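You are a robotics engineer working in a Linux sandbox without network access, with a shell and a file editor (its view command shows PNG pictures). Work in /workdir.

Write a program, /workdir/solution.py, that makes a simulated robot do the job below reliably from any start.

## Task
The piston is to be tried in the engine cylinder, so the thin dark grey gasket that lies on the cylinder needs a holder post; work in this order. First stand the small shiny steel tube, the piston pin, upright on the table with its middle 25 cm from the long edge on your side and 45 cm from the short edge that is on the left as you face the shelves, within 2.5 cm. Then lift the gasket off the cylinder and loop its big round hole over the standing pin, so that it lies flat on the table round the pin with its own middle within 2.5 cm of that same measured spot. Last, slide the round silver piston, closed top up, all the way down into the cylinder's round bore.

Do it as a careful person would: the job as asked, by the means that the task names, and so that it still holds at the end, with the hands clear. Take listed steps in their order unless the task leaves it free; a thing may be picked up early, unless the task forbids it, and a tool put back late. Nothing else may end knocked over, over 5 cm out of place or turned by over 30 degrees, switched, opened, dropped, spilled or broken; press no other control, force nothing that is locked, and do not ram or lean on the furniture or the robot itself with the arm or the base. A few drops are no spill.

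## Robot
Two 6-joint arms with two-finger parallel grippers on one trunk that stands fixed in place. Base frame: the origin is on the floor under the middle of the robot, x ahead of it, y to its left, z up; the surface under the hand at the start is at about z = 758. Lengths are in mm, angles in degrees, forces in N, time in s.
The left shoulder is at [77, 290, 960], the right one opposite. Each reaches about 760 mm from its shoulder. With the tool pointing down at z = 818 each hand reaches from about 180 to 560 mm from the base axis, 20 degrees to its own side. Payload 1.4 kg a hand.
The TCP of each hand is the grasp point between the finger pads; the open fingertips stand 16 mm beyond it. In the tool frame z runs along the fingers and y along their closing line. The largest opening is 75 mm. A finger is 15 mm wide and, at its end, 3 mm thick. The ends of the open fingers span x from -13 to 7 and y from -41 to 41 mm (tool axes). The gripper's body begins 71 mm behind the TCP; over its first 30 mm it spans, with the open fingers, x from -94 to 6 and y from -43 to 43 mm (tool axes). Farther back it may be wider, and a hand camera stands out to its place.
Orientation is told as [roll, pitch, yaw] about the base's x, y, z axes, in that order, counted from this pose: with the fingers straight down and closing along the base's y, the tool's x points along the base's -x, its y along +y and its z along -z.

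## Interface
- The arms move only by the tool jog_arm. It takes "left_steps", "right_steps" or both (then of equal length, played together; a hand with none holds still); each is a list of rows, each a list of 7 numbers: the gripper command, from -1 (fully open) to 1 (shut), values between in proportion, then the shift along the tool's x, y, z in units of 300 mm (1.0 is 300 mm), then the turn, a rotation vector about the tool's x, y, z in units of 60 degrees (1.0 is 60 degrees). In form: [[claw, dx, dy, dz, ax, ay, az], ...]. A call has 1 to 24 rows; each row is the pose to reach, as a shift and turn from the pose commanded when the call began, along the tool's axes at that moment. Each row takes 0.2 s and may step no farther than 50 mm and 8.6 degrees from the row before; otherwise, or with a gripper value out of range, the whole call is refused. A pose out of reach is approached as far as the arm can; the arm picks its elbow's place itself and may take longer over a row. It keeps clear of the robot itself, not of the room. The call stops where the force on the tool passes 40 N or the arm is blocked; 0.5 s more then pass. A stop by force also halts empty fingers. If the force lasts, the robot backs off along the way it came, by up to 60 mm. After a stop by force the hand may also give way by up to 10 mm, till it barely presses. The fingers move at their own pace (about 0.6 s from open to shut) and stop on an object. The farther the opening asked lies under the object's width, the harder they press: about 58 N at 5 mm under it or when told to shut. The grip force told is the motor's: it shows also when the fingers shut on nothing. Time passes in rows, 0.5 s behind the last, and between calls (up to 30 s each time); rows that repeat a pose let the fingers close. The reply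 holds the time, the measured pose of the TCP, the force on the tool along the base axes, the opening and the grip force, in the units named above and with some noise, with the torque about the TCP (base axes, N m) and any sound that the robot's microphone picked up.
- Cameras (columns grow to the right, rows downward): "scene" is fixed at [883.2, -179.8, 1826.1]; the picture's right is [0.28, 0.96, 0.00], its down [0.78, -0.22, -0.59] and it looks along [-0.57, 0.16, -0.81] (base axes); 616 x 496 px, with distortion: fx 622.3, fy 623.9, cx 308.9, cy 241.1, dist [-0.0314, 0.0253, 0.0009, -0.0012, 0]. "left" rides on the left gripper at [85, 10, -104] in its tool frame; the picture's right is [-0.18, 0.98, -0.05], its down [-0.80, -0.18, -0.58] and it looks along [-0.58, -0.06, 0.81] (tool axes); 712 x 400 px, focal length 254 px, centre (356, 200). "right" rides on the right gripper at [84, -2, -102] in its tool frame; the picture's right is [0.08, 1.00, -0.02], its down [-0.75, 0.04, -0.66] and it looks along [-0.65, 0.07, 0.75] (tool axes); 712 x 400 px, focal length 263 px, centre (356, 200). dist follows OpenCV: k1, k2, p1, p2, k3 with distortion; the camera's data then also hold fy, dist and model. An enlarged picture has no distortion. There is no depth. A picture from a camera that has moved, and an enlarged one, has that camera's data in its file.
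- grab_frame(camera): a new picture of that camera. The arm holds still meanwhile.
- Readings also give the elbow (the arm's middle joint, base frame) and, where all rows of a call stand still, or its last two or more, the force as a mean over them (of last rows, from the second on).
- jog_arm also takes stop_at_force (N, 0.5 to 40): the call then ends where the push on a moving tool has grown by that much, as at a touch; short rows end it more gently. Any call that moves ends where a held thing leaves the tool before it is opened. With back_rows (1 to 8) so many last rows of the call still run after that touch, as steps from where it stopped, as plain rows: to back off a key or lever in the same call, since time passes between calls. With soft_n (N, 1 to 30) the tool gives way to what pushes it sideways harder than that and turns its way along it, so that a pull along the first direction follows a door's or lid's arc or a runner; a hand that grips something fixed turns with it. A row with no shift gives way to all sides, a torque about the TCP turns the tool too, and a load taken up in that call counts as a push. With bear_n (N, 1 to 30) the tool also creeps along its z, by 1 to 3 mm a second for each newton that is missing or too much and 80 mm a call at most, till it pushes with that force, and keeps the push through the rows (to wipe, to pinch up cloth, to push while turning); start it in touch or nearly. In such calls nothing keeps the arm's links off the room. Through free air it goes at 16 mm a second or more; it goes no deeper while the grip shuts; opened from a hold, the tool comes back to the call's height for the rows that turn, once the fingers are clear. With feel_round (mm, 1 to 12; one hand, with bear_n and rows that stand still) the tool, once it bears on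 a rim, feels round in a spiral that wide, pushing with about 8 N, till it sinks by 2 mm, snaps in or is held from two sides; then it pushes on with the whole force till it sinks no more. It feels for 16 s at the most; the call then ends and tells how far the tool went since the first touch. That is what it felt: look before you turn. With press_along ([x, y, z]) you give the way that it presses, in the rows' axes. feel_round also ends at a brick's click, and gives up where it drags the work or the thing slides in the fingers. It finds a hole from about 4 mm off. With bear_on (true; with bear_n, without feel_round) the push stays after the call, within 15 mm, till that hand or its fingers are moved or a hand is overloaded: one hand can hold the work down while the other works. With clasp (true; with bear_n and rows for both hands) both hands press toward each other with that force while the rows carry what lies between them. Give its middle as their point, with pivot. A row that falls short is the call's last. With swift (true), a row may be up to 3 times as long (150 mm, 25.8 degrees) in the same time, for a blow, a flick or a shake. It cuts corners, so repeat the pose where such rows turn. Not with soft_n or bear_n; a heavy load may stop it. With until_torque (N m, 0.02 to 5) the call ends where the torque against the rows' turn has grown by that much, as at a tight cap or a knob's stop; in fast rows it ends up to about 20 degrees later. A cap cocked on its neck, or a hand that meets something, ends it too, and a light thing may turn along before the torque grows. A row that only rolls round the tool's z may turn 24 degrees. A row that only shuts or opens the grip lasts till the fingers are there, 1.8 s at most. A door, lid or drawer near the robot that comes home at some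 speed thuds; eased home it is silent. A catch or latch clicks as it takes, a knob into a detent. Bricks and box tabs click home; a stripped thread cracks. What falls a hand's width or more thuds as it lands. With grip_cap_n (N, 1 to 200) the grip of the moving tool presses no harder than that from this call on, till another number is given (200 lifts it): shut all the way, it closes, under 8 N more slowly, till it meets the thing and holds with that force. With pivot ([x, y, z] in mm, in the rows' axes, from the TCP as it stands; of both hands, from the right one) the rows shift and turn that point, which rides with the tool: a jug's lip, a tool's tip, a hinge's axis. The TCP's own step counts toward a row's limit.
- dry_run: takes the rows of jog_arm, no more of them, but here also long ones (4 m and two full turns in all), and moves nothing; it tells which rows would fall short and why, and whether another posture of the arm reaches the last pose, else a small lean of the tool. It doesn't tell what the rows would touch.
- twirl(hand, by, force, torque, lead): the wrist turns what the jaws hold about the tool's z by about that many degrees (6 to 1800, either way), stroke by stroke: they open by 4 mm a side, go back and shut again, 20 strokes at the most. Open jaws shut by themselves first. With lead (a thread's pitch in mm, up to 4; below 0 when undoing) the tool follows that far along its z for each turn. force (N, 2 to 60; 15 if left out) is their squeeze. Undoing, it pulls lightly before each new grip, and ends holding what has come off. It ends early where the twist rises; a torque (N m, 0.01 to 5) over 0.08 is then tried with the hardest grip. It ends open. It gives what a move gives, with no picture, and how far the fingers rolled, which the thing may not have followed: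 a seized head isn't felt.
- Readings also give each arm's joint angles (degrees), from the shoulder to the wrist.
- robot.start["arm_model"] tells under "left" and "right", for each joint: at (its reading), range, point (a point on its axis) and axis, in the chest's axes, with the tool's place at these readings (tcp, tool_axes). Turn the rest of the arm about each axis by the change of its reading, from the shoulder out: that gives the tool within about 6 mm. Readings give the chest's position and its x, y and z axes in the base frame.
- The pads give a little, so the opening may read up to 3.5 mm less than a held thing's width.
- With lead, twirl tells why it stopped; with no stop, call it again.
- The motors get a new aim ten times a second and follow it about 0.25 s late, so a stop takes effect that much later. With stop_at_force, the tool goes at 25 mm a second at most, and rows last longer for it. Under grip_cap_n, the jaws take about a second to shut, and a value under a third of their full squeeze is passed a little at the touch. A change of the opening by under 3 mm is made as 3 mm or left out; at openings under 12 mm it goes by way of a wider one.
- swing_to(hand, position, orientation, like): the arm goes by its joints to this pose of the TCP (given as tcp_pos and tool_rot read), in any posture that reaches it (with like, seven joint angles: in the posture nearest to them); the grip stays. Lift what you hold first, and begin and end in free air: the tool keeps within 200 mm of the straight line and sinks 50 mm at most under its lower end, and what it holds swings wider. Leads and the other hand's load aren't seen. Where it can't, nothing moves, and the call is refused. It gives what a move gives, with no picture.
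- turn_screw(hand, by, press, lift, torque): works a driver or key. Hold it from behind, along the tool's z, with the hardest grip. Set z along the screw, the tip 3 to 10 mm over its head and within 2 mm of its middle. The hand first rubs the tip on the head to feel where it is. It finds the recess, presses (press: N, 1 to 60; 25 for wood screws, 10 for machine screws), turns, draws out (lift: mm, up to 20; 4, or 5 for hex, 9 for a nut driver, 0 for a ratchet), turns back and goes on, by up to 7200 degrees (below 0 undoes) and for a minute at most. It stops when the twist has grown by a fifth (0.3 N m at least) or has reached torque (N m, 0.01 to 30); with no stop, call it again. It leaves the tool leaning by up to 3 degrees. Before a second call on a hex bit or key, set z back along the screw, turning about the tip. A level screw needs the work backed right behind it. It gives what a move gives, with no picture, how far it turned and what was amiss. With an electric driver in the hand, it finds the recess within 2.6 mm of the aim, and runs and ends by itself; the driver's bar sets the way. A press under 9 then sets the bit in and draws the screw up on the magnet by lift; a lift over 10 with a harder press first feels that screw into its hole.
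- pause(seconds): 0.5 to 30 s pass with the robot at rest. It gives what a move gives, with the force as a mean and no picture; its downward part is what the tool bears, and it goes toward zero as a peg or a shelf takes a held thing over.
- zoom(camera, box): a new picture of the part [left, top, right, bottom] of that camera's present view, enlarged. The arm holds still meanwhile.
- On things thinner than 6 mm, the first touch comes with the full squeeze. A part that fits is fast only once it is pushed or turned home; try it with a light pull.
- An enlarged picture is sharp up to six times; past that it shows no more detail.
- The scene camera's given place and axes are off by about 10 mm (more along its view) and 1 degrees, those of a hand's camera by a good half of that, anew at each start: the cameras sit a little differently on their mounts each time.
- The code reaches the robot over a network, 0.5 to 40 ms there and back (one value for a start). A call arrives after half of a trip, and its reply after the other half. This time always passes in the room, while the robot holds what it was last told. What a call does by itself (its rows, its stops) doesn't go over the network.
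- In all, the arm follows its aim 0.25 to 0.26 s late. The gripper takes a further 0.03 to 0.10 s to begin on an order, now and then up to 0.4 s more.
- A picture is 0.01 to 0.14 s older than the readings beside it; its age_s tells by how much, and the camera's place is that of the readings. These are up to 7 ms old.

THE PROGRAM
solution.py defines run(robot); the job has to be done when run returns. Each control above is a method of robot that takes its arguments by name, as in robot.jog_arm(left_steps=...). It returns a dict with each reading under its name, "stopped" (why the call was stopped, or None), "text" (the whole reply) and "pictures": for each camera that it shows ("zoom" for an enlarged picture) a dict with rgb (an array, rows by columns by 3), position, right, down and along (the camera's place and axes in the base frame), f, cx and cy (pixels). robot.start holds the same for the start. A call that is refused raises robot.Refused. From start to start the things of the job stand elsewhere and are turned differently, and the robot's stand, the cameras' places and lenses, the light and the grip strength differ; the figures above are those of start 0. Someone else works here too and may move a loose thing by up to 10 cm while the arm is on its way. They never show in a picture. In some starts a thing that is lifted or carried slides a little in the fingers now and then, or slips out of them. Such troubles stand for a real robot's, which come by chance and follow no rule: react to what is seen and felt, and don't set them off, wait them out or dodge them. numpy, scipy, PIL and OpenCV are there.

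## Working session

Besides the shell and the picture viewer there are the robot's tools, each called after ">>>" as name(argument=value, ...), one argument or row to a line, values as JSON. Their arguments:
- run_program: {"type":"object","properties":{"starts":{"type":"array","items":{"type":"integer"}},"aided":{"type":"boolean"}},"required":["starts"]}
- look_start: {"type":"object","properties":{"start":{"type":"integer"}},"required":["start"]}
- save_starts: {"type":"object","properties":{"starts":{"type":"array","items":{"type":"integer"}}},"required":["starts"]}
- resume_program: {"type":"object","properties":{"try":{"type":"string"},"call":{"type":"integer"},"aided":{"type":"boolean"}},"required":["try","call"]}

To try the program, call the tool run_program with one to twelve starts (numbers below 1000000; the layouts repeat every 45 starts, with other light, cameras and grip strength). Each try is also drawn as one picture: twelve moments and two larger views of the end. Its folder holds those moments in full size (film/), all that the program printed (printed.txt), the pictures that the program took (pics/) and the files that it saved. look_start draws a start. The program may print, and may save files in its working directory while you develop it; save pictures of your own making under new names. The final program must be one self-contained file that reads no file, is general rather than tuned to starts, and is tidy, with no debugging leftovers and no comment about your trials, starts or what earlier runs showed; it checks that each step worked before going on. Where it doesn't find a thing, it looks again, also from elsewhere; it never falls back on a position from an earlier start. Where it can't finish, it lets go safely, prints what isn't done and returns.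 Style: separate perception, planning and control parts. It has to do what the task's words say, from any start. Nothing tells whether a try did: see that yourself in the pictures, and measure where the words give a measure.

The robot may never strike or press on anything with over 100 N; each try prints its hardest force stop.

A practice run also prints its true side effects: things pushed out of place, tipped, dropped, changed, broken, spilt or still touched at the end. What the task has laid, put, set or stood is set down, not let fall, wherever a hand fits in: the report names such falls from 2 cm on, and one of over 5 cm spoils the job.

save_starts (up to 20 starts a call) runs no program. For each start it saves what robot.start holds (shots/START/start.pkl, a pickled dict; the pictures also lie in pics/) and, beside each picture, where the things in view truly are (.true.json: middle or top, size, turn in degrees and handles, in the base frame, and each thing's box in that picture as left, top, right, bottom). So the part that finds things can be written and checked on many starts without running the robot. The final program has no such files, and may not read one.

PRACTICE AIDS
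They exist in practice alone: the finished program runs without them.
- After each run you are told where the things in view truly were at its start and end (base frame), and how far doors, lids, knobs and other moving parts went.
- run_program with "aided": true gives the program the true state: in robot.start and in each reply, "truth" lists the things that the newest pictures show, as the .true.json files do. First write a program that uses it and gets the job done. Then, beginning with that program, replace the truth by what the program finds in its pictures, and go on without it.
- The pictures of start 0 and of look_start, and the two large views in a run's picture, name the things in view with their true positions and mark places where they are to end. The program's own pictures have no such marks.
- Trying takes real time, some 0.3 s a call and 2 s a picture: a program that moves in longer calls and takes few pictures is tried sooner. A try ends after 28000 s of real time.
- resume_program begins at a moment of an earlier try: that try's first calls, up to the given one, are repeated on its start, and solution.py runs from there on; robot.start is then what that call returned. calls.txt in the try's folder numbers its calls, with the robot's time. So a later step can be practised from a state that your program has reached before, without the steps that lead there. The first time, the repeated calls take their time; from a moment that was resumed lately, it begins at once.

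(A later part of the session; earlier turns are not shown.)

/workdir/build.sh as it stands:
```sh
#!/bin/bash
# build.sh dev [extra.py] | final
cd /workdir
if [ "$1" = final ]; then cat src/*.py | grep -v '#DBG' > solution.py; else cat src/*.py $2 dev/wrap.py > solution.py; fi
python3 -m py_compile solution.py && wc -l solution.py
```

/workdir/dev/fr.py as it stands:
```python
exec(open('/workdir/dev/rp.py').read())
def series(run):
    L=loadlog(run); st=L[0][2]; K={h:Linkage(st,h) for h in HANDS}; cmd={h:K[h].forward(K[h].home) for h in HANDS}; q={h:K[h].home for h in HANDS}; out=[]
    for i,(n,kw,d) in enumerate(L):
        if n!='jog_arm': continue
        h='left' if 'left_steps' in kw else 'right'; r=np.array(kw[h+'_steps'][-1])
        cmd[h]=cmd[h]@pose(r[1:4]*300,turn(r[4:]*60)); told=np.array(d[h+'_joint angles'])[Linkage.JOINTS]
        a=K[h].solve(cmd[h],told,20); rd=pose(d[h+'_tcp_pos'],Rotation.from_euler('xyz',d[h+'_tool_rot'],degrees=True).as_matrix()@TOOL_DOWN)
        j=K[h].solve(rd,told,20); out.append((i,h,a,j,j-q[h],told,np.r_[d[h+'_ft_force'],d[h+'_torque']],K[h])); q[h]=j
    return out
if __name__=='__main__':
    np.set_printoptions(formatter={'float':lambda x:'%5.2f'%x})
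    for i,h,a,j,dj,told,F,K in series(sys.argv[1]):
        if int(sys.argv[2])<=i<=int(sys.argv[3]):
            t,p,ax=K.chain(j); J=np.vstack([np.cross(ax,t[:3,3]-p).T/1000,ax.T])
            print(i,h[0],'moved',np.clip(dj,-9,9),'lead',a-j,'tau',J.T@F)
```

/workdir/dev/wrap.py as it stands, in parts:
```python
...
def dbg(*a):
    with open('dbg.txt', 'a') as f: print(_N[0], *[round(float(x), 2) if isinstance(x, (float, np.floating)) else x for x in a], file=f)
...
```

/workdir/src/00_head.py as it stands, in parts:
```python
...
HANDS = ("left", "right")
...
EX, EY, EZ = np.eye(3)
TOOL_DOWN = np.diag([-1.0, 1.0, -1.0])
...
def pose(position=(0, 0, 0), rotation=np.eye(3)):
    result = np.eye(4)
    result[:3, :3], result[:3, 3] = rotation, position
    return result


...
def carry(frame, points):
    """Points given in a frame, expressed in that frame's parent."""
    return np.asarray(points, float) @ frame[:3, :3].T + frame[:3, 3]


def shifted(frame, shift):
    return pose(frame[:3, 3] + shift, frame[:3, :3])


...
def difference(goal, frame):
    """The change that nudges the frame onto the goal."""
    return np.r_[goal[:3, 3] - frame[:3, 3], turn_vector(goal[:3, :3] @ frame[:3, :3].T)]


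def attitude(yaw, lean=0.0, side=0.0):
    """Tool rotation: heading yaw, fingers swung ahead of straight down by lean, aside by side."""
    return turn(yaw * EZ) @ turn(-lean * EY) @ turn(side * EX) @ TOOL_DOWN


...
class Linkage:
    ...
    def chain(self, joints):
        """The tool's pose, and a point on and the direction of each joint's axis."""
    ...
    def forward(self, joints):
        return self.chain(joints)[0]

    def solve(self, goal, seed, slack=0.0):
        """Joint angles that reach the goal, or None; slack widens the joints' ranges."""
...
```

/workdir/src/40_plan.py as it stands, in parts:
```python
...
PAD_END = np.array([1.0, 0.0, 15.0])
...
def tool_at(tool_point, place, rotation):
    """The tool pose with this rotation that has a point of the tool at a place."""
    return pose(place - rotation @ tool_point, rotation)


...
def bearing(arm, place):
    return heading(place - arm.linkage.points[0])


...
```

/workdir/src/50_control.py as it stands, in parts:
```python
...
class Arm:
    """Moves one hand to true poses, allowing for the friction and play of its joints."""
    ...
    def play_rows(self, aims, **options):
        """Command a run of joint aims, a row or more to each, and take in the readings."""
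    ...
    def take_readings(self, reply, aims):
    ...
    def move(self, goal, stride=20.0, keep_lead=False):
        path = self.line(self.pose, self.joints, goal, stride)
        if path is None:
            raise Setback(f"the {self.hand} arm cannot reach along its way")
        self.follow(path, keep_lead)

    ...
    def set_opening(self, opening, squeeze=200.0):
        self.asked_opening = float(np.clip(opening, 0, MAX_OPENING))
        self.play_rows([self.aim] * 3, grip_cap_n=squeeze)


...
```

View /workdir/v/a.png

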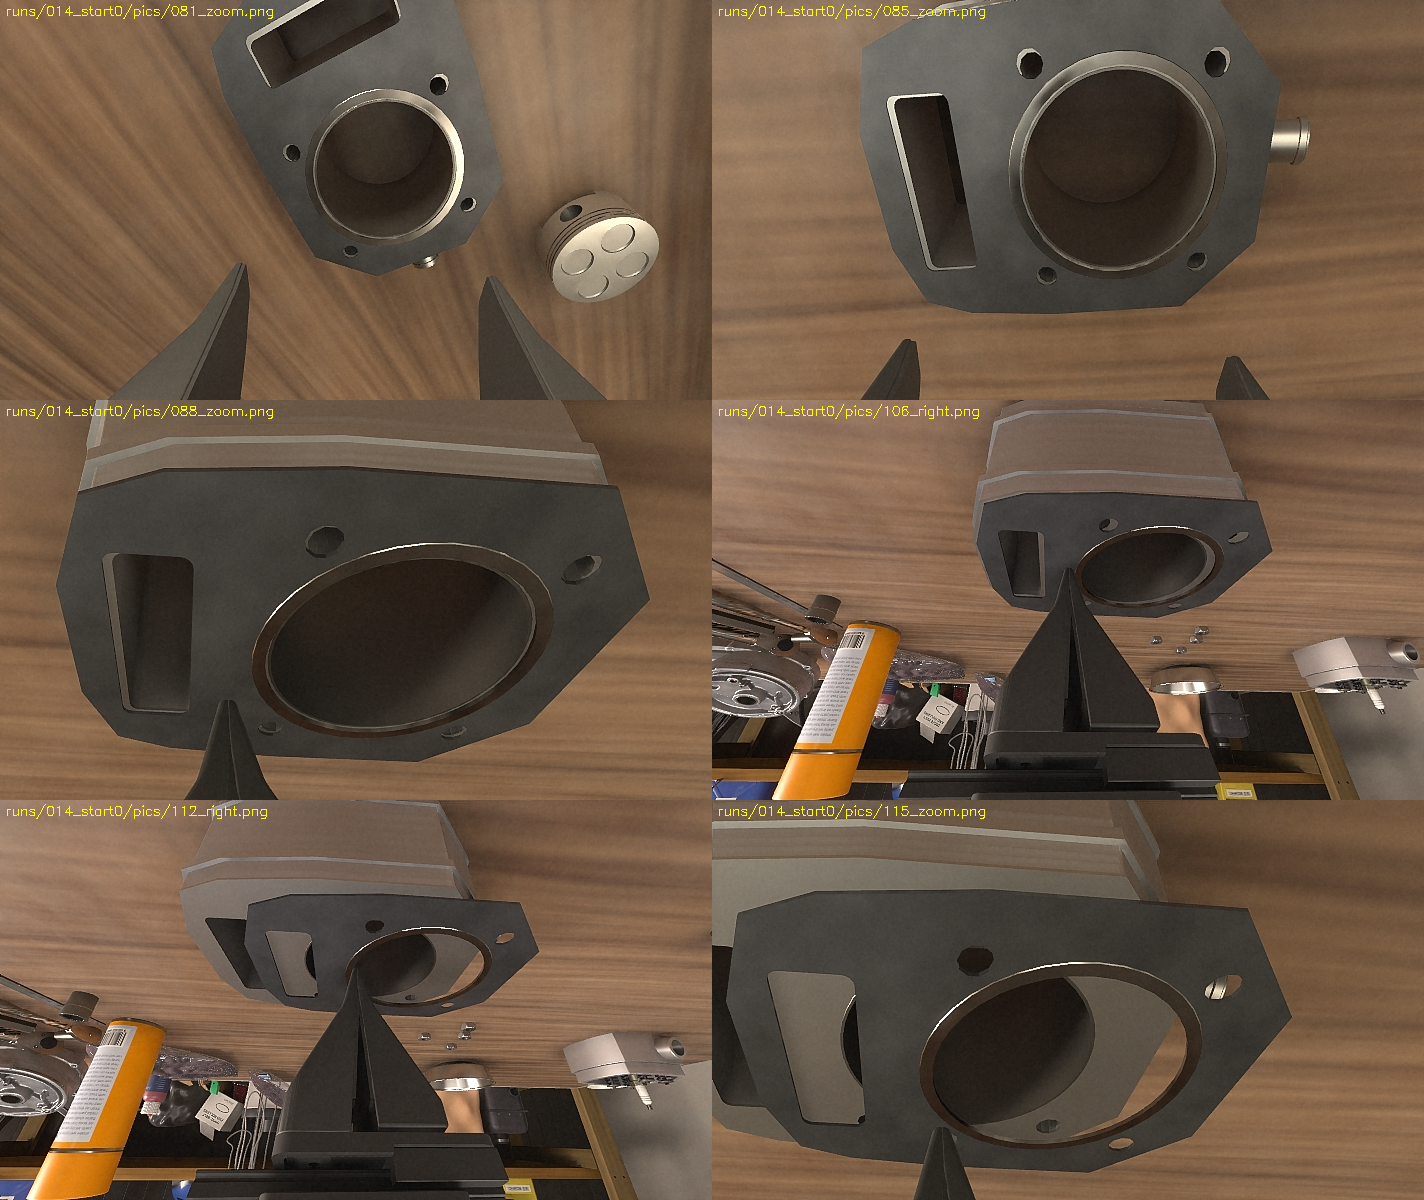

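```bash
cd /workdir && cat > dev/t.py <<'E'
import sys; sys.argv=['x']; __name__='x'
exec(open('/workdir/dev/fr.py').read())
for run in ['014_start0','014_start17','015_start17','009_start2','009_start4','009_start7','009_start11']:
    S=series(run)
    for hand in HANDS:
        A=[];T=[];D=[]
        for i,h,a,j,dj,told,F,K in S:
            if h!=hand or a is None or j is None: continue
            t,p,ax=K.chain(j); J=np.vstack([np.cross(ax,t[:3,3]-p).T/1000,ax.T]); A.append(a-j); T.append(J.T@F); D.append(dj)
        if len(A)<8: continue
        A,T,D=map(np.array,(A,T,D))
        k=[np.polyfit(A[:,i],T[:,i],1) for i in range(6)]
        r=[np.std(T[:,i]-np.polyval(k[i],A[:,i])) for i in range(6)]
        print(run,hand[0],len(A),'K Nm/rad',(np.array(k)[:,0]*57.3).round(),'off',np.array(k)[:,1],'res',np.array(r))
E
python3 dev/t.py; python3 dev/fr.py 014_start0 69 94
```

```text
014_start0 l 29 K Nm/rad [-61.  -0. -20. -62.  -2.  -1.] off [ 0.01  0.07  0.17  0.1  -0.01 -0.02] res [0.2  0.53 0.98 0.74 0.12 0.09]
014_start0 r 32 K Nm/rad [ -46.    6. -109.    7.  -10.   -9.] off [-0.03 -0.12  0.1   0.18  0.06 -0.02] res [0.25 0.62 0.71 0.76 0.13 0.08]
014_start17 l 34 K Nm/rad [-29. -12. -30.   2.  -3.  -4.] off [-0.1  -0.02  0.22  0.07  0.03 -0.02] res [0.27 0.59 0.88 0.76 0.1  0.06]
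014_start17 r 27 K Nm/rad [-31. -11. -56. -10.   3.  -7.] off [-0.01  0.1   0.52  0.43  0.03 -0.01] res [0.36 0.79 1.13 0.9  0.13 0.09]
015_start17 l 26 K Nm/rad [  8.   6. -66.  55.  -0. -11.] off [ 0.03 -0.2  -0.1  -0.08 -0.01  0.03] res [0.24 0.86 1.3  1.24 0.09 0.03]
009_start2 l 10 K Nm/rad [ -84.   21. -111.   65.   -6.   -5.] off [ 0.01  0.1  -0.46 -0.25  0.02  0.  ] res [0.21 0.25 0.49 0.89 0.16 0.07]
009_start2 r 9 K Nm/rad [-45.  16. -75.   1.  -7. -11.] off [ 0.16  0.45  0.69  0.62 -0.06  0.  ] res [0.15 0.52 0.84 0.91 0.16 0.09]
009_start4 l 10 K Nm/rad [-27.  19. -34. -35.  -7.  -1.] off [ 0.03 -0.01 -0.2  -0.04 -0.03  0.02] res [0.13 0.24 0.87 0.79 0.09 0.06]
009_start4 r 9 K Nm/rad [ -0.  21. -69.  -3.  -6.  -4.] off [ 0.12  0.06  0.31  0.28  0.01 -0.03] res [0.16 0.43 1.01 0.93 0.06 0.08]
009_start7 l 10 K Nm/rad [-42.  20. -49.  28.   4.  -0.] off [-0.05  0.2   0.27  0.12 -0.02 -0.  ] res [0.2  0.36 1.12 1.02 0.15 0.09]
009_start7 r 9 K Nm/rad [ 13.  26. -52.   2.  -4.  -4.] off [ 0.16  0.04  0.57  0.48  0.01 -0.04] res [0.19 0.38 1.   0.96 0.13 0.1 ]
009_start11 l 10 K Nm/rad [ -52.   43. -154. -160.   -8.    2.] off [-0.06  0.08 -0.71  0.19  0.02  0.01] res [0.2  0.34 0.89 0.62 0.11 0.07]
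009_start11 r 9 K Nm/rad [   6.   42. -168.    7.   -6.    8.] off [ 0.1  -0.09 -0.28  0.12  0.02 -0.06] res [0.23 0.54 1.02 1.38 0.1  0.09]
69 r moved [-0.14  0.00 -0.11  0.00 -0.18  0.16] lead [-0.03 -0.54  0.11  0.09  0.06  0.01] tau [ 0.08 -0.21 -1.02 -0.79 -0.11  0.09]
70 r moved [ 2.73 -9.00  9.00 -9.00  8.39 -6.33] lead [ 0.19 -0.53  0.46 -0.40  0.35 -0.11] tau [-0.46 -0.38 -1.29 -0.85  0.19  0.07]
72 r moved [ 0.08  1.66  2.39 -3.71  0.09  0.40] lead [ 0.31  0.40 -0.10 -0.04  0.41  0.17] tau [-0.05 -0.02  0.43  0.34 -0.03 -0.06]
73 r moved [ 0.12 -0.09 -0.80  0.48  0.07 -0.03] lead [ 0.25  0.32 -0.53  0.04  0.41  0.19] tau [-0.46  0.28  0.49  0.24  0.21 -0.06]
74 r moved [-0.01  0.04  0.28 -0.43  0.01 -0.12] lead [ 0.26  0.24  0.32 -0.27  0.43  0.29] tau [ 0.01 -0.31 -0.50 -0.24 -0.05  0.02]
75 r moved [ 0.08 -0.01  0.36  0.01  0.06  0.03] lead [ 0.19  0.21  0.02  0.12  0.39  0.33] tau [-0.13 -0.35 -0.49 -0.16  0.07 -0.03]
76 r moved [-0.01  0.08 -0.59  0.28  0.02  0.34] lead [ 0.19  0.09 -0.41 -0.02  0.34  0.05] tau [-0.23  0.49  0.95  0.48  0.09 -0.05]
77 r moved [ 0.14 -0.10  0.37 -0.48  0.25 -0.18] lead [ 0.05 -0.08  0.27 -0.11  0.06 -0.47] tau [ 0.25 -0.30 -0.95 -0.59 -0.19  0.11]
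78 r moved [-0.12  0.03  0.13  0.27 -0.30 -0.24] lead [ 0.06 -0.17 -0.07  0.35 -0.19 -0.28] tau [ 0.05  0.04 -0.08 -0.08 -0.02  0.04]
79 r moved [-0.07  0.24 -0.06 -0.44 -0.07  0.09] lead [ 0.03  0.35  0.22 -0.25 -0.14  0.15] tau [-0.12  0.13  0.83  0.61  0.09 -0.06]
80 r moved [-0.09  0.05  0.02 -0.20 -0.05 -0.01] lead [ 0.02  0.36  0.39 -0.33  0.02  0.28] tau [ 0.18 -0.64 -0.46  0.03 -0.05  0.02]
81 r moved [-0.01  0.19  0.13 -0.05  0.13  0.12] lead [-0.06  0.23  0.43 -0.38  0.14  0.25] tau [-0.18 -0.41 -0.52 -0.16  0.11 -0.04]
82 r moved [-0.06  0.05  0.02 -0.07  0.01  0.03] lead [-0.06  0.27  0.64 -0.75  0.26  0.22] tau [ 0.19 -0.21  0.37  0.44 -0.09 -0.04]
83 r moved [-0.04 -0.05  0.11 -0.20 -0.06 -0.06] lead [-0.03  0.38  0.76 -0.99  0.41  0.21] tau [ 0.42 -1.25 -1.36 -0.35 -0.17  0.06]
84 r moved [-0.00  0.01  0.01 -0.02 -0.00  0.00] lead [ 0.02  0.43  0.91 -1.30  0.43  0.16] tau [ 0.25 -1.43 -1.44 -0.34 -0.13  0.07]
85 r moved [ 0.22 -0.02  0.08 -0.11  0.17  0.10] lead [-0.16  0.51  0.99 -1.51  0.28 -0.00] tau [-0.29 -2.09 -2.28 -0.60  0.14  0.01]
86 r moved [ 1.69  0.48 -0.67  0.18  1.34  1.77] lead [ 0.14  0.85 -0.24 -0.81 -0.52  0.14] tau [-0.10 -0.02  1.12  0.97  0.12 -0.16]
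88 r moved [ 1.69  0.91 -1.07 -0.07  0.55  1.65] lead [ 0.13  0.80 -0.30 -0.26 -0.63  0.11] tau [-0.26  0.21  1.57  1.19  0.17 -0.23]
90 r moved [ 1.69  0.94 -1.13  0.14  0.45  1.58] lead [ 0.07  0.78 -0.38  0.12 -0.64  0.10] tau [-0.61  0.25  1.34  0.96  0.36 -0.20]
92 r moved [ 1.30  1.09 -1.39  0.62  0.24  1.08] lead [ 0.36  0.64 -0.28  0.05 -0.46  0.53] tau [-0.63  0.20  1.25  0.90  0.39 -0.18]
94 r moved [-0.05 -2.84 -2.81  5.71  0.10  0.05] lead [ 0.16 -0.44 -0.68  0.40  0.19  0.19] tau [-0.20  0.77  0.43 -0.13  0.09 -0.05]
```

```bash
cd /workdir && cat > dev/t.py <<'E'
import sys; sys.argv=['x']; __name__='x'
exec(open('/workdir/dev/fr.py').read())
from scipy.optimize import least_squares
for run in ['014_start0','014_start17','015_start17']:
    S=series(run)
    for hand in HANDS:
        A=[];JJ=[];FF=[]
        for i,h,a,j,dj,told,F,K in S:
            if h!=hand or a is None or j is None: continue
            t,p,ax=K.chain(j); J=np.vstack([np.cross(ax,t[:3,3]-p).T/1000,ax.T]); A.append(np.radians(a-j)); JJ.append(J); FF.append(F)
        if len(A)<8: continue
        A,JJ,FF=map(np.array,(A,JJ,FF))
        def model(x):
            K=x[:6]; off=x[6:12]; lam=np.r_[[np.exp(x[12])]*3,[np.exp(x[13])]*3]
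            tau=-(K*A+off)
            return np.array([np.linalg.solve(J@J.T+np.diag(lam),J@t) for J,t in zip(JJ,tau)])
        W=np.r_[1,1,1,8,8,8]
        r=least_squares(lambda x:np.r_[((model(x)-FF)*W).ravel(),x[6:12]],np.r_[80,80,80,10,10,10,np.zeros(6),-7,-3])
        e=model(r.x)-FF
        print(run,hand[0],len(A),'K',r.x[:6].round(),'off',r.x[6:12],'lam',np.exp(r.x[12:]/2).round(3),'res',e.std(0),'raw',FF.std(0))
E
python3 dev/t.py
```

```text
014_start0 l 29 K [ 71.  39. 137. 155.  13. 118.] off [-0.03 -0.56  0.59 -0.78  0.05  0.05] lam [0.   6.59] res [1.94 0.82 1.67 0.04 0.03 0.03] raw [3.16 1.52 1.4  0.04 0.03 0.03]
014_start0 r 32 K [ 67.  38. 211.  85.  43. 124.] off [-0.12 -0.21  0.21 -0.18 -0.21  0.27] lam [0.   5.67] res [1.7  0.91 1.06 0.04 0.03 0.03] raw [2.75 1.92 2.03 0.04 0.03 0.04]
014_start17 l 34 K [  57.   34.  120.   68.   15. -246.] off [ 0.21 -0.27  0.03 -0.29  0.18 -0.61] lam [0.00e+00 3.16e+21] res [2.45 1.2  1.11 0.04 0.04 0.04] raw [3.01 1.45 1.39 0.04 0.04 0.04]
014_start17 r 27 K [ -93.   50.  111.   71. -104.  617.] off [-0.21  0.08 -1.2   0.3  -0.44  0.83] lam [0.00e+00 3.57e+11] res [2.67 1.62 1.49 0.04 0.05 0.04] raw [3.57 1.86 1.62 0.04 0.05 0.04]
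015_start17 l 26 K [  5.  61. 132.  43.  48. 167.] off [-0.08  0.36 -0.4   0.82 -0.08 -0.45] lam [0.   3.94] res [4.37 1.31 1.41 0.03 0.04 0.03] raw [5.17 1.56 1.49 0.03 0.04 0.03]
```

```bash
cd /workdir && cat > dev/e9.py <<'E'
def run(robot):
    arm = Arm(robot, 'left')
    def show(tag, r): dbg(tag, r['text'].replace('\n', ' | ')[:700])
    def swing(j):
        t = arm.linkage.forward(j); e = Rotation.from_matrix(t[:3, :3] @ TOOL_DOWN.T).as_euler('xyz', degrees=True)
        r = robot.swing_to(hand='left', position=t[:3, 3].tolist(), orientation=e.tolist(), like=np.insert(j, 2, 0).tolist())
        arm.take_readings(r, [j]); return r
    arm.set_opening(0)
    for (x, y, lean) in ((400, 250, 0), (540, 230, 35)):
        R = attitude(bearing(arm, np.array((x, y, 0))), lean)
        arm.move(tool_at(PAD_END, np.array((x, y, 830.)), R)); arm.move(tool_at(PAD_END, np.array((x, y, 790.)), R))
        show('SWING', swing(arm.aim))
        T = arm.linkage.forward(arm.aim)[:3, :3]; down = (T.T @ -EZ).tolist()
        r = robot.jog_arm(left_steps=[[1, 0, 0, 0, 0, 0, 0]] * 20, bear_n=8, press_along=down); show('BEAR', r); arm.take_readings(r, [arm.aim])
        r = robot.pause(seconds=1); arm.take_readings(r, [arm.aim])
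        r = robot.jog_arm(left_steps=[[1, 0, 0, 0, 0, 0, 0]] * 6 + [[1, 0, min(k, 13) / 100, 0, 0, 0, 0] for k in range(1, 16)], bear_n=8, press_along=down); show('DRAG', r)
        arm.aim = arm.linkage.solve(arm.linkage.forward(arm.aim) @ pose((0, 39, 0)), arm.aim); arm.take_readings(r, [arm.aim])
        r = robot.pause(seconds=1); arm.take_readings(r, [arm.aim])
        contact = arm.pose
        arm.aim = arm.linkage.solve(shifted(arm.linkage.forward(arm.aim), (arm.linkage.forward(arm.joints)[2, 3] - arm.linkage.forward(arm.aim)[2, 3]) * EZ), arm.aim)
        arm.move(shifted(contact, 30 * EZ)); arm.move(shifted(contact, 15 * EZ), 5)
        show('SWING', swing(arm.joints))
        arm.move(shifted(contact, 30 * EZ)); arm.move(shifted(contact, 15 * EZ), 5); arm.move(shifted(contact, -1 * EZ), 3)
        K = np.array([80, 80, 80, 10, 10, 10]) / 57.3
        for F in ((0, 0, 0), (0, 0, -5), (0, 0, -10), (0, 0, -20), (6, 0, -20), (-6, 0, -20), (0, 6, -20), (0, -6, -20), (0, 0, -10), (0, 0, 0)):
            if F == (0, 0, 0): q0 = arm.joints
            t, p, ax = arm.linkage.chain(q0); tau = np.cross(ax, carry(t, PAD_END) - p) @ F / 1000
            dbg('PUSH', F, tau); arm.play_rows(list(np.linspace(arm.aim, q0 + tau / K, 4)) + [q0 + tau / K] * 3)
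        arm.move(shifted(contact, 60 * EZ))
E
./build.sh dev dev/e9.py
```

```text
1236 solution.py
```

>>> run_program(
  starts=[0],
  aided=true,
)

```text
start 0: the program ran to its end; ended at 91 s after 49 calls; force stops 0; side effects: none; picture: runs/016_start0/film.png
truly, at the start (base frame, mm): wrist pin middle [491.0, 84.0, 782.0], turned 175.0 degrees; folding table top top [580.0, -342.0, 758.0], turned -92.0 degrees; steel head gasket middle [354.0, -162.0, 825.0], turned -92.0 degrees; piston middle [257.0, -20.0, 776.0], turned -75.0 degrees; cylinder bore top [355.0, -147.0, 758.0], turned -104.0 degrees; engine cylinder middle [354.0, -150.0, 791.0], turned -92.0 degrees; head nut middle [587.0, 10.0, 762.0], turned 36.0 degrees; head nut middle [630.0, -42.0, 762.0], turned -28.0 degrees; short socket middle [522.0, -466.0, 771.0], turned -119.0 degrees; can lid middle [615.0, -467.0, 940.0], turned -17.0 degrees; head nut middle [623.0, 18.0, 762.0], turned -30.0 degrees; parts cleaner can middle [615.0, -467.0, 847.0], turned -17.0 degrees; spark plug middle [663.0, 301.0, 833.0], turned -102.0 degrees; steel rule middle [519.0, -522.0, 759.0], turned 180.0 degrees; cylinder head middle [659.0, 285.0, 791.0], turned -102.0 degrees; head nut middle [677.0, 16.0, 762.0], turned -128.0 degrees
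truly, at the end (base frame, mm): wrist pin middle [491.0, 84.0, 782.0], turned 175.0 degrees; folding table top top [580.0, -342.0, 758.0], turned -92.0 degrees; steel head gasket middle [354.0, -162.0, 825.0], turned -92.0 degrees; piston middle [257.0, -20.0, 776.0], turned -75.0 degrees; cylinder bore top [355.0, -147.0, 758.0], turned -104.0 degrees; spark plug middle [663.0, 301.0, 833.0], turned -102.0 degrees; cylinder head middle [659.0, 285.0, 791.0], turned -102.0 degrees; engine cylinder middle [354.0, -150.0, 791.0], turned -92.0 degrees; cylinder stud middle [556.0, 451.0, 761.0], turned -89.0 degrees; head nut middle [587.0, 10.0, 762.0], turned 36.0 degrees; cylinder stud middle [563.0, 471.0, 761.0], turned -91.0 degrees; head nut middle [623.0, 18.0, 762.0], turned -30.0 degrees; cylinder stud middle [558.0, 491.0, 761.0], turned -93.0 degrees; head nut middle [677.0, 16.0, 762.0], turned -128.0 degrees; cylinder stud middle [565.0, 511.0, 761.0], turned -95.0 degrees; head nut middle [630.0, -42.0, 762.0], turned -28.0 degrees
```

```bash
cd /workdir && cut -c1-520 runs/016_start0/dbg.txt
```

```text
0 TRUTH {'st pin': ([491.0, 84.0, 782.0], 175.0, 0), 'gasket': ([354.0, -162.0, 825.0], -92.0, 0), 'piston': ([257.0, -20.0, 776.0], -75.0, 0), 'linder': ([354.0, -150.0, 791.0], -92.0, 0)}
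1    l 1.6 [302.26 134.24 959.97] lead [ 0.02 -0.02 -0.03  0.02  0.    0.01] F [-0.3 -0.7 -0.5] w 0.0 42.3 
2    l 4.3 [400.83 249.91 844.94] lead [-0.1   0.57 -0.48 -0.1  -0.11 -0.28] F [-4.1 -0.1  0.6] w 0.0 42.0 
3    l 5.4 [401.09 250.09 804.1 ] lead [-0.14  0.63  0.01  0.29 -0.28 -0.27] F [ 0.4 -1.3  0.9] w 0.0 42.1 
4    l 6.1 [400.96 250.1  804.01] lead [-0.16  0.64 -0.02  0.3  -0.28 -0.28] F [-1.3 -0.8  1.1] w 0.0 42.2 
4 SWING time: 6.1 | left_tcp_pos: [404.4, 250.2, 807.2] | left_tool_rot: [0.1, -1.0, -8.3] | left_ft_force: [-1.3, -0.8, 1.1] | left_torque: [0.04, -0.01, 0.0] | left_width: 0.0 | left_gripper_force: 42.2 | left_joint angles: [8.3, 34.8, 0.0, 99.6, 44.6, 90.1, 0.0] | left_elbow: [229.0, 275.1, 1177.0] | right_tcp_pos: [345.4, -190.5, 962.2] | right_tool_rot: [0.4, 0.0, 0.0] | right_ft_force: [-0.2, 0.3, -0.4] | right_torque: [-0.03, -0.01, -0.01] | right_width: 75.0 | right_gripper_force: 0.0 | right_joint angles: 
5 BEAR time: 10.6 | left_tcp_pos: [404.6, 250.0, 772.7] | left_tool_rot: [0.1, -0.9, -8.3] | left_ft_force: [-2.9, -0.3, 9.1] | left_mean force: [-1.08, -0.08, 5.74] | left_torque: [-0.04, -0.02, 0.02] | left_width: 0.0 | left_gripper_force: 42.2 | left_joint angles: [8.3, 39.1, 0.0, 101.6, 38.5, 90.1, 0.0] | left_elbow: [244.2, 273.1, 1164.9] | right_tcp_pos: [345.4, -190.5, 962.2] | right_tool_rot: [0.4, 0.0, 0.0] | right_ft_force: [-0.1, -0.4, 0.0] | right_mean force: [-0.01, 0.09, 0.0] | right_torque: [-0.02, 0
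5    l 10.6 [401.09 250.09 769.85] lead [-0.18 -3.65 -1.92  6.4  -0.28 -0.31] F [-2.9 -0.3  9.1] w 0.0 42.2 
6    l 12.1 [401.09 250.09 769.85] lead [-0.18 -3.65 -1.92  6.4  -0.28 -0.31] F [-3.3  0.9 10. ] w 0.0 42.3 
7 DRAG time: 16.9 | left_tcp_pos: [404.9, 255.1, 771.9] | left_tool_rot: [-7.1, -0.6, -7.8] | left_ft_force: [-3.6, -6.9, 10.0] | left_mean force: [-3.71, -7.17, 10.65] | left_torque: [-0.04, -0.04, 0.09] | left_width: 0.0 | left_gripper_force: 41.6 | left_joint angles: [4.4, 39.8, 0.0, 100.9, 39.1, 82.9, -3.4] | left_elbow: [248.2, 285.0, 1162.9] | right_tcp_pos: [345.4, -190.5, 962.2] | right_tool_rot: [0.4, 0.0, 0.0] | right_ft_force: [-0.8, 1.0, -0.2] | right_mean force: [-0.36, -0.03, 0.37] | right_torque: [-0
7    l 16.9 [401.31 254.69 768.98] lead [-2.05 -3.89 -2.05  6.06  6.93 -2.65] F [-3.6 -6.9 10. ] w 0.0 41.6 
8    l 18.4 [401.31 254.69 768.98] lead [-2.05 -3.89 -2.05  6.06  6.93 -2.65] F [-4.3 -6.9 10.8] w 0.0 42.1 
9    l 19.5 [398.66 253.13 776.55] lead [-0.19 -3.34 -1.72  3.78  0.38 -0.43] F [ 1.9 -0.3 -2.6] w 0.0 42.2 
10    l 20.6 [407.79 253.28 771.74] lead [ 0.04 -1.85 -1.04  3.91  0.55 -0.03] F [-1.2 -0.5  1. ] w 0.0 42.5 
11    l 21.3 [407.51 253.05 772.07] lead [ 0.04 -0.01  0.09 -0.2   0.1   0.04] F [0.3 1.3 0.7] w 0.0 42.0 
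11 SWING time: 21.3 | left_tcp_pos: [411.0, 252.2, 775.1] | left_tool_rot: [-7.4, -2.2, -8.0] | left_ft_force: [0.3, 1.3, 0.7] | left_torque: [-0.01, -0.01, 0.01] | left_width: 0.0 | left_gripper_force: 42.0 | left_joint angles: [4.7, 39.2, 0.0, 100.9, 38.2, 82.5, -3.3] | left_elbow: [246.0, 285.0, 1164.9] | right_tcp_pos: [345.4, -190.5, 962.2] | right_tool_rot: [0.4, 0.0, 0.0] | right_ft_force: [0.0, -0.2, 0.1] | right_torque: [0.0, -0.01, -0.02] | right_width: 75.0 | right_gripper_force: 0.2 | right_joint angles
12    l 22.4 [400.97 254.46 797.73] lead [ 0.11 -0.95 -0.03 -0.1   0.23  0.25] F [-0.1  0.  -1.7] w 0.0 42.3 
13    l 23.8 [400.68 254.43 783.97] lead [ 0.14  0.37  0.53 -0.53  0.26  0.17] F [-0.6  0.8  1.7] w 0.0 42.5 
14    l 25.7 [401.1  254.37 769.79] lead [ 0.11  0.64  0.65 -0.8   0.27  0.08] F [-0.5  1.3  2.8] w 0.0 42.6 
14 PUSH (0, 0, 0) [0. 0. 0. 0. 0. 0.]
15    l 27.6 [401.15 254.37 769.94] lead [ 0.02  0.01  0.04 -0.05 -0.    0.02] F [0.8 0.  0.2] w 0.0 41.6 
15 PUSH (0, 0, -5) [ 0.    1.63  0.79 -0.22  0.1  -0.03]
16    l 29.5 [401.14 254.97 769.43] lead [-0.01  1.13  0.59 -1.28  0.47 -0.07] F [ 0.7 -0.9  4.4] w 0.0 42.3 
16 PUSH (0, 0, -10) [ 0.    3.26  1.57 -0.45  0.2  -0.06]
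17    l 31.4 [400.87 255.28 769.04] lead [ 0.08  2.31  1.03 -2.45  0.94 -0.24] F [0.1 0.2 9. ] w 0.0 42.4 
17 PUSH (0, 0, -20) [ 0.    6.53  3.14 -0.9   0.4  -0.11]
18    l 33.4 [400.75 255.65 768.54] lead [ 0.1   4.53  2.22 -5.07  1.98 -0.54] F [ 0.7  0.6 18.9] w 0.0 42.0 
18 PUSH (6, 0, -20) [-0.29  5.32  0.72 -2.42  0.49 -0.15]
19    l 35.3 [402.66 255.97 768.21] lead [ -0.03   3.72   0.41 -13.25   2.32  -0.77] F [-7.   2.  18.7] w 0.0 42.0 
19 PUSH (-6, 0, -20) [ 0.29  7.73  5.57  0.62  0.31 -0.07]
20    l 37.2 [395.06 255.67 768.04] lead [ 0.22  5.38  3.56  2.95  1.51 -0.32] F [ 7.5 -0.7 18.8] w 0.0 41.9 
20 PUSH (0, 6, -20) [-2.06  6.63  3.34 -0.77  1.48 -0.38]
21    l 39.1 [400.54 258.42 768.35] lead [-1.23  4.61  2.3  -4.38  7.75 -2.02] F [-0.6 -5.8 18.3] w 0.0 42.5 
21 PUSH (0, -6, -20) [ 2.06  6.43  2.95 -1.02 -0.68  0.15]
22    l 41.0 [400.48 250.82 768.67] lead [ 1.31  4.47  2.04 -5.68 -3.59  0.82] F [-2.   5.4 19.3] w 0.0 41.8 
22 PUSH (0, 0, -10) [ 0.    3.26  1.57 -0.45  0.2  -0.06]
23    l 42.9 [400.92 253.87 769.03] lead [ 0.04  2.2   1.22 -2.61  0.94 -0.38] F [ 1.9 -0.2 10.3] w 0.0 42.7 
23 PUSH (0, 0, 0) [0. 0. 0. 0. 0. 0.]
24    l 44.9 [400.92 253.37 769.63] lead [ 0.01  0.14 -0.08  0.03  0.21  0.02] F [-0.9  0.1  1.7] w 0.0 42.0 
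25    l 46.2 [400.54 254.65 829.01] lead [-0.13 -0.68 -0.23 -0.11 -0.32 -0.14] F [-0.5 -0.6 -2. ] w 0.0 42.0 
26    l 48.3 [533.46 232.6  845.79] lead [ 0.29  0.9   0.39 -0.19  0.57  0.18] F [0.9 1.6 1.9] w 0.0 41.7 
27    l 49.6 [532.03 231.96 803.69] lead [ 0.23  0.63  0.36 -0.43  0.46  0.14] F [0.1 0.1 2.8] w 0.0 42.2 
28    l 50.3 [531.96 231.97 803.66] lead [ 0.23  0.64  0.36 -0.45  0.46  0.14] F [0.5 1.  2.7] w 0.0 41.8 
28 SWING time: 50.3 | left_tcp_pos: [536.4, 230.7, 809.5] | left_tool_rot: [-0.3, -36.0, -8.1] | left_ft_force: [0.5, 1.0, 2.7] | left_torque: [0.0, 0.06, -0.04] | left_width: 0.0 | left_gripper_force: 41.8 | left_joint angles: [8.2, 34.8, 0.0, 104.5, 4.6, 89.7, 0.1] | left_elbow: [229.0, 275.9, 1177.1] | right_tcp_pos: [345.4, -190.5, 962.2] | right_tool_rot: [0.4, 0.0, 0.0] | right_ft_force: [0.5, -0.7, 0.2] | right_torque: [0.02, -0.06, -0.02] | right_width: 75.0 | right_gripper_force: 0.1 | right_joint angles: 
29 BEAR time: 54.9 | left_tcp_pos: [536.0, 230.5, 767.6] | left_tool_rot: [-0.3, -35.8, -8.1] | left_ft_force: [-4.7, 1.4, 10.7] | left_mean force: [-2.09, 0.88, 5.48] | left_torque: [0.0, -0.09, -0.03] | left_width: 0.0 | left_gripper_force: 42.5 | left_joint angles: [8.2, 40.6, 0.0, 106.2, -2.7, 89.8, 0.1] | left_elbow: [249.9, 273.2, 1160.1] | right_tcp_pos: [345.4, -190.5, 962.2] | right_tool_rot: [0.4, 0.0, 0.0] | right_ft_force: [-0.4, -0.8, 0.0] | right_mean force: [-0.18, -0.02, -0.11] | right_torque: [-0.0
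29    l 54.9 [531.41 232.03 762.29] lead [ 0.19 -5.15 -1.26  6.77  0.44  0.11] F [-4.7  1.4 10.7] w 0.0 42.5 
30    l 56.4 [531.41 232.03 762.29] lead [ 0.19 -5.15 -1.26  6.77  0.44  0.11] F [-6.   1.7 10.6] w 0.0 41.8 
31 DRAG time: 61.1 | left_tcp_pos: [538.5, 239.1, 766.6] | left_tool_rot: [-6.2, -36.5, -7.7] | left_ft_force: [-8.1, -4.5, 10.1] | left_mean force: [-7.73, -3.94, 9.92] | left_torque: [-0.04, 0.1, -0.03] | left_width: 0.0 | left_gripper_force: 42.3 | left_joint angles: [4.8, 41.0, 0.0, 106.3, -3.5, 82.1, -2.4] | left_elbow: [253.0, 284.0, 1159.2] | right_tcp_pos: [345.4, -190.5, 962.2] | right_tool_rot: [0.4, 0.0, 0.0] | right_ft_force: [-0.2, 0.1, -0.1] | right_mean force: [0.03, -0.27, 0.31] | right_torque: [0.0
31    l 61.1 [533.63 238.49 761.27] lead [-1.65 -5.3  -1.84  8.    5.08 -1.73] F [-8.1 -4.5 10.1] w 0.0 42.3 
32    l 62.6 [533.63 238.49 761.27] lead [-1.65 -5.3  -1.84  8.    5.08 -1.73] F [-7.8 -3.4 11.1] w 0.0 42.3 
33    l 63.7 [530.71 237.86 766.6 ] lead [-0.07 -3.8  -1.37  3.92  0.51 -0.1 ] F [ 1.9  0.6 -2.8] w 0.0 41.5 
34    l 65.0 [536.55 237.23 764.19] lead [ 0.06 -2.52 -0.72  3.39  0.31 -0.27] F [-2.9  0.6  0.9] w 0.0 42.3 
35    l 65.7 [536.5  237.15 764.03] lead [-0.01  0.04 -0.08  0.14 -0.   -0.01] F [ 0.1 -0.1  0. ] w 0.0 42.3 
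35 SWING time: 65.7 | left_tcp_pos: [541.2, 235.4, 769.8] | left_tool_rot: [-6.6, -37.4, -7.7] | left_ft_force: [0.1, -0.1, 0.0] | left_torque: [0.02, -0.04, -0.03] | left_width: 0.0 | left_gripper_force: 42.3 | left_joint angles: [5.0, 40.8, 0.0, 106.2, -4.1, 81.8, -2.1] | left_elbow: [252.0, 283.0, 1159.9] | right_tcp_pos: [345.4, -190.5, 962.2] | right_tool_rot: [0.4, 0.0, 0.0] | right_ft_force: [-0.2, 0.5, 0.2] | right_torque: [0.0, 0.02, -0.02] | right_width: 75.0 | right_gripper_force: 0.0 | right_joint angle
36    l 66.9 [533.76 237.47 790.14] lead [ 0.02 -0.73 -0.4   0.52  0.35 -0.29] F [-0.1  0.1 -2.5] w 0.0 42.0 
37    l 68.2 [533.65 237.68 777.05] lead [ 0.11  0.61  0.39 -0.35  0.22 -0.2 ] F [-1.4 -0.1  1.5] w 0.0 42.5 
38    l 70.1 [532.78 237.66 761.96] lead [ 0.01  0.88  0.33 -0.62  0.13 -0.07] F [-0.6 -0.3  3.5] w 0.0 42.2 
38 PUSH (0, 0, 0) [0. 0. 0. 0. 0. 0.]
39    l 72.0 [532.84 237.56 762.16] lead [-0.01  0.01  0.07 -0.08 -0.01 -0.01] F [-0.7  0.7  0.8] w 0.0 41.7 
39 PUSH (0, 0, -5) [ 0.    2.35  1.48  0.57  0.09 -0.02]
40    l 74.0 [531.85 238.09 761.22] lead [ 0.03  1.68  0.95  3.25  0.51 -0.  ] F [-0.3  1.   5.3] w 0.0 42.1 
40 PUSH (0, 0, -10) [ 0.    4.69  2.97  1.13  0.19 -0.04]
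41    l 75.9 [530.75 238.22 760.25] lead [ 0.13  3.32  1.89  6.45  1.04 -0.12] F [2.2 0.3 9.8] w 0.0 42.0 
41 PUSH (0, 0, -20) [ 0.    9.38  5.93  2.26  0.38 -0.08]
42    l 77.8 [526.38 238.89 757.36] lead [ 0.01  6.63  3.68 12.44  2.02 -0.41] F [-0.9 -1.  19.1] w 0.0 42.0 
42 PUSH (6, 0, -20) [-0.4   8.16  3.51  0.88  0.55 -0.13]
43    l 79.7 [530.71 238.8  759.35] lead [-0.12  5.7   2.22  5.18  2.97 -0.62] F [-6.1  0.7 18. ] w 0.0 42.4 
43 PUSH (-6, 0, -20) [ 0.4  10.61  8.35  3.65  0.2  -0.03]
44    l 81.6 [523.65 237.29 755.93] lead [ 0.19  7.34  5.74 19.3   1.26 -0.09] F [ 3.9 -0.8 19.5] w 0.0 42.4 
44 PUSH (0, 6, -20) [-2.91  9.49  6.15  2.39  1.44 -0.34]
45    l 83.5 [525.99 242.26 756.78] lead [-1.82  6.63  4.05 12.6   7.81 -1.79] F [-2.5 -5.4 20.2] w 0.0 41.8 
45 PUSH (0, -6, -20) [ 2.91  9.28  5.72  2.14 -0.69  0.18]
46    l 85.5 [526.93 232.26 758.37] lead [ 1.97  6.4   4.05 11.33 -3.07  1.  ] F [-1.4  5.8 18.8] w 0.0 42.1 
46 PUSH (0, 0, -10) [ 0.    4.69  2.97  1.13  0.19 -0.04]
47    l 87.4 [530.59 235.84 760.35] lead [ 0.1   3.29  1.95  6.42  1.37 -0.22] F [-1.1 -0.2  9.7] w 0.0 42.1 
47 PUSH (0, 0, 0) [0. 0. 0. 0. 0. 0.]
48    l 89.3 [532.4  235.34 762.1 ] lead [0.01 0.09 0.15 0.14 0.18 0.08] F [-0.2  0.5  1.9] w 0.0 42.0 
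49    l 90.6 [534.84 238.55 820.42] lead [-0.05 -0.91 -0.01  0.15  0.34 -0.  ] F [-0.6 -0.5 -3. ] w 0.0 41.5 
49 real 94.62 cpu 0.71
```

```bash
cd /workdir && cat > dev/e9.py <<'E'
def run(robot):
    arm = Arm(robot, 'left'); rng = np.random.default_rng(1)
    for (x, y, z, lean) in ((400, 250, 880, 0), (520, 230, 880, 0), (604, 131, 890, 30), (604, 131, 890, 45), (250, 200, 880, 0)):
        R = attitude(bearing(arm, np.array((x, y, 0))), lean); home = pose((x, y, z), R)
        arm.move(shifted(home, 10 * EZ)); dbg('POSTURE', arm.joints)
        for mode, amp, hold in (('slow', 1.5, 2), ('fast', 2.5, 1)):
            for k in range(3):
                goal = shifted(home, rng.uniform(-3, 3, 3)); q = arm.true.solve(goal, arm.joints, slack=5); droop = np.zeros(6); out = []
                for it in range(2):
                    n = 22 // hold
                    aims = [q + droop + amp * (1 - i / n) * (-1) ** i * arm.FRICTION_LAG * [1, 1, -1, 1, 1, 1] for i in range(n) for _ in range(hold)]
                    arm.play_rows(aims + [q + droop] * 2)
                    e = difference(arm.linkage.forward(q), arm.linkage.forward(arm.joints)); out += [e[:3], q - arm.joints]
                    droop += q - arm.joints
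                dbg('RES', mode, *out)
E
./build.sh dev dev/e9.py
```

```text
1222 solution.py
```

>>> run_program(
  starts=[17],
  aided=true,
)

```text
start 17: the program crashed; ended at 68 s after 13 calls; force stops 0; side effects: none; picture: runs/017_start17/film.png
truly, at the start (base frame, mm): wrist pin middle [612.0, 130.0, 788.0], turned -179.0 degrees; folding table top top [666.0, -313.0, 766.0], turned -90.0 degrees; steel head gasket middle [583.0, -143.0, 839.0], turned -90.0 degrees; piston middle [371.0, -154.0, 787.0], turned 113.0 degrees; cylinder bore top [583.0, -127.0, 766.0], turned -102.0 degrees; engine cylinder middle [583.0, -131.0, 802.0], turned -90.0 degrees; cylinder stud middle [614.0, 479.0, 770.0], turned -87.0 degrees; cylinder stud middle [615.0, 519.0, 770.0], turned -91.0 degrees; cylinder stud middle [620.0, 498.0, 770.0], turned -89.0 degrees; cylinder stud middle [621.0, 538.0, 770.0], turned -93.0 degrees
truly, at the end (base frame, mm): wrist pin middle [612.0, 130.0, 788.0], turned -179.0 degrees; folding table top top [666.0, -313.0, 766.0], turned -90.0 degrees; steel head gasket middle [583.0, -143.0, 839.0], turned -90.0 degrees; piston middle [371.0, -154.0, 787.0], turned 113.0 degrees; cylinder bore top [583.0, -127.0, 766.0], turned -102.0 degrees; cylinder stud middle [614.0, 479.0, 770.0], turned -87.0 degrees; engine cylinder middle [583.0, -131.0, 802.0], turned -90.0 degrees; cylinder stud middle [620.0, 498.0, 770.0], turned -89.0 degrees; cylinder stud middle [615.0, 519.0, 770.0], turned -91.0 degrees; cylinder stud middle [621.0, 538.0, 770.0], turned -93.0 degrees
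Traceback (most recent call last):
  File "solution.py", line 1220, in run
    try: _run(rec)
         ~~~~^^^^^
  File "solution.py", line 1174, in run
    arm.move(shifted(home, 10 * EZ)); dbg('POSTURE', arm.joints)
    ~~~~~~~~^^^^^^^^^^^^^^^^^^^^^^^^
  File "solution.py", line 1106, in move
    raise Setback(f"the {self.hand} arm cannot reach along its way")
<run_path>.Setback: the left arm cannot reach along its way
```

```bash
cd /workdir && grep -E 'RES|POST|Error|Setb' runs/017_start17/dbg.txt
```

```text
1 POSTURE [ 8.42 26.93 91.06 61.21 89.79 -0.08]
3 RES slow [ 0.16  0.63 -0.51] [-0.14  0.06  0.03 -0.08 -0.1  -0.1 ] [0.26 0.23 0.29] [-0.01 -0.05 -0.   -0.03  0.11  0.13]
5 RES slow [ 0.66 -0.83 -0.78] [ 0.1   0.13 -0.02 -0.19  0.    0.14] [-1.04  0.47  0.82] [ 0.   -0.28  0.23  0.05  0.1  -0.06]
7 RES slow [ 1.22 -0.64  0.86] [ 0.08 -0.05 -0.18 -0.06 -0.   -0.08] [-1.08  0.46 -0.34] [-0.08 -0.12  0.28 -0.05 -0.1  -0.15]
9 RES fast [ 0.83 -0.06 -0.08] [-0.01 -0.08  0.1  -0.3   0.    0.02] [1.22 0.34 1.22] [-0.12  0.   -0.32  0.14 -0.1  -0.09]
11 RES fast [0.45 0.45 0.63] [-0.08 -0.13  0.02 -0.07  0.   -0.04] [ 0.15 -0.85 -0.27] [ 0.14 -0.01  0.06 -0.14  0.   -0.03]
13 RES fast [-0.32  0.7  -1.55] [-0.08 -0.17  0.6  -0.61  0.1   0.16] [ 1.48 -0.5   1.05] [ 0.06  0.28 -0.67  0.4  -0.01 -0.11]
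    arm.move(shifted(home, 10 * EZ)); dbg('POSTURE', arm.joints)
    raise Setback(f"the {self.hand} arm cannot reach along its way")
<run_path>.Setback: the left arm cannot reach along its way
```

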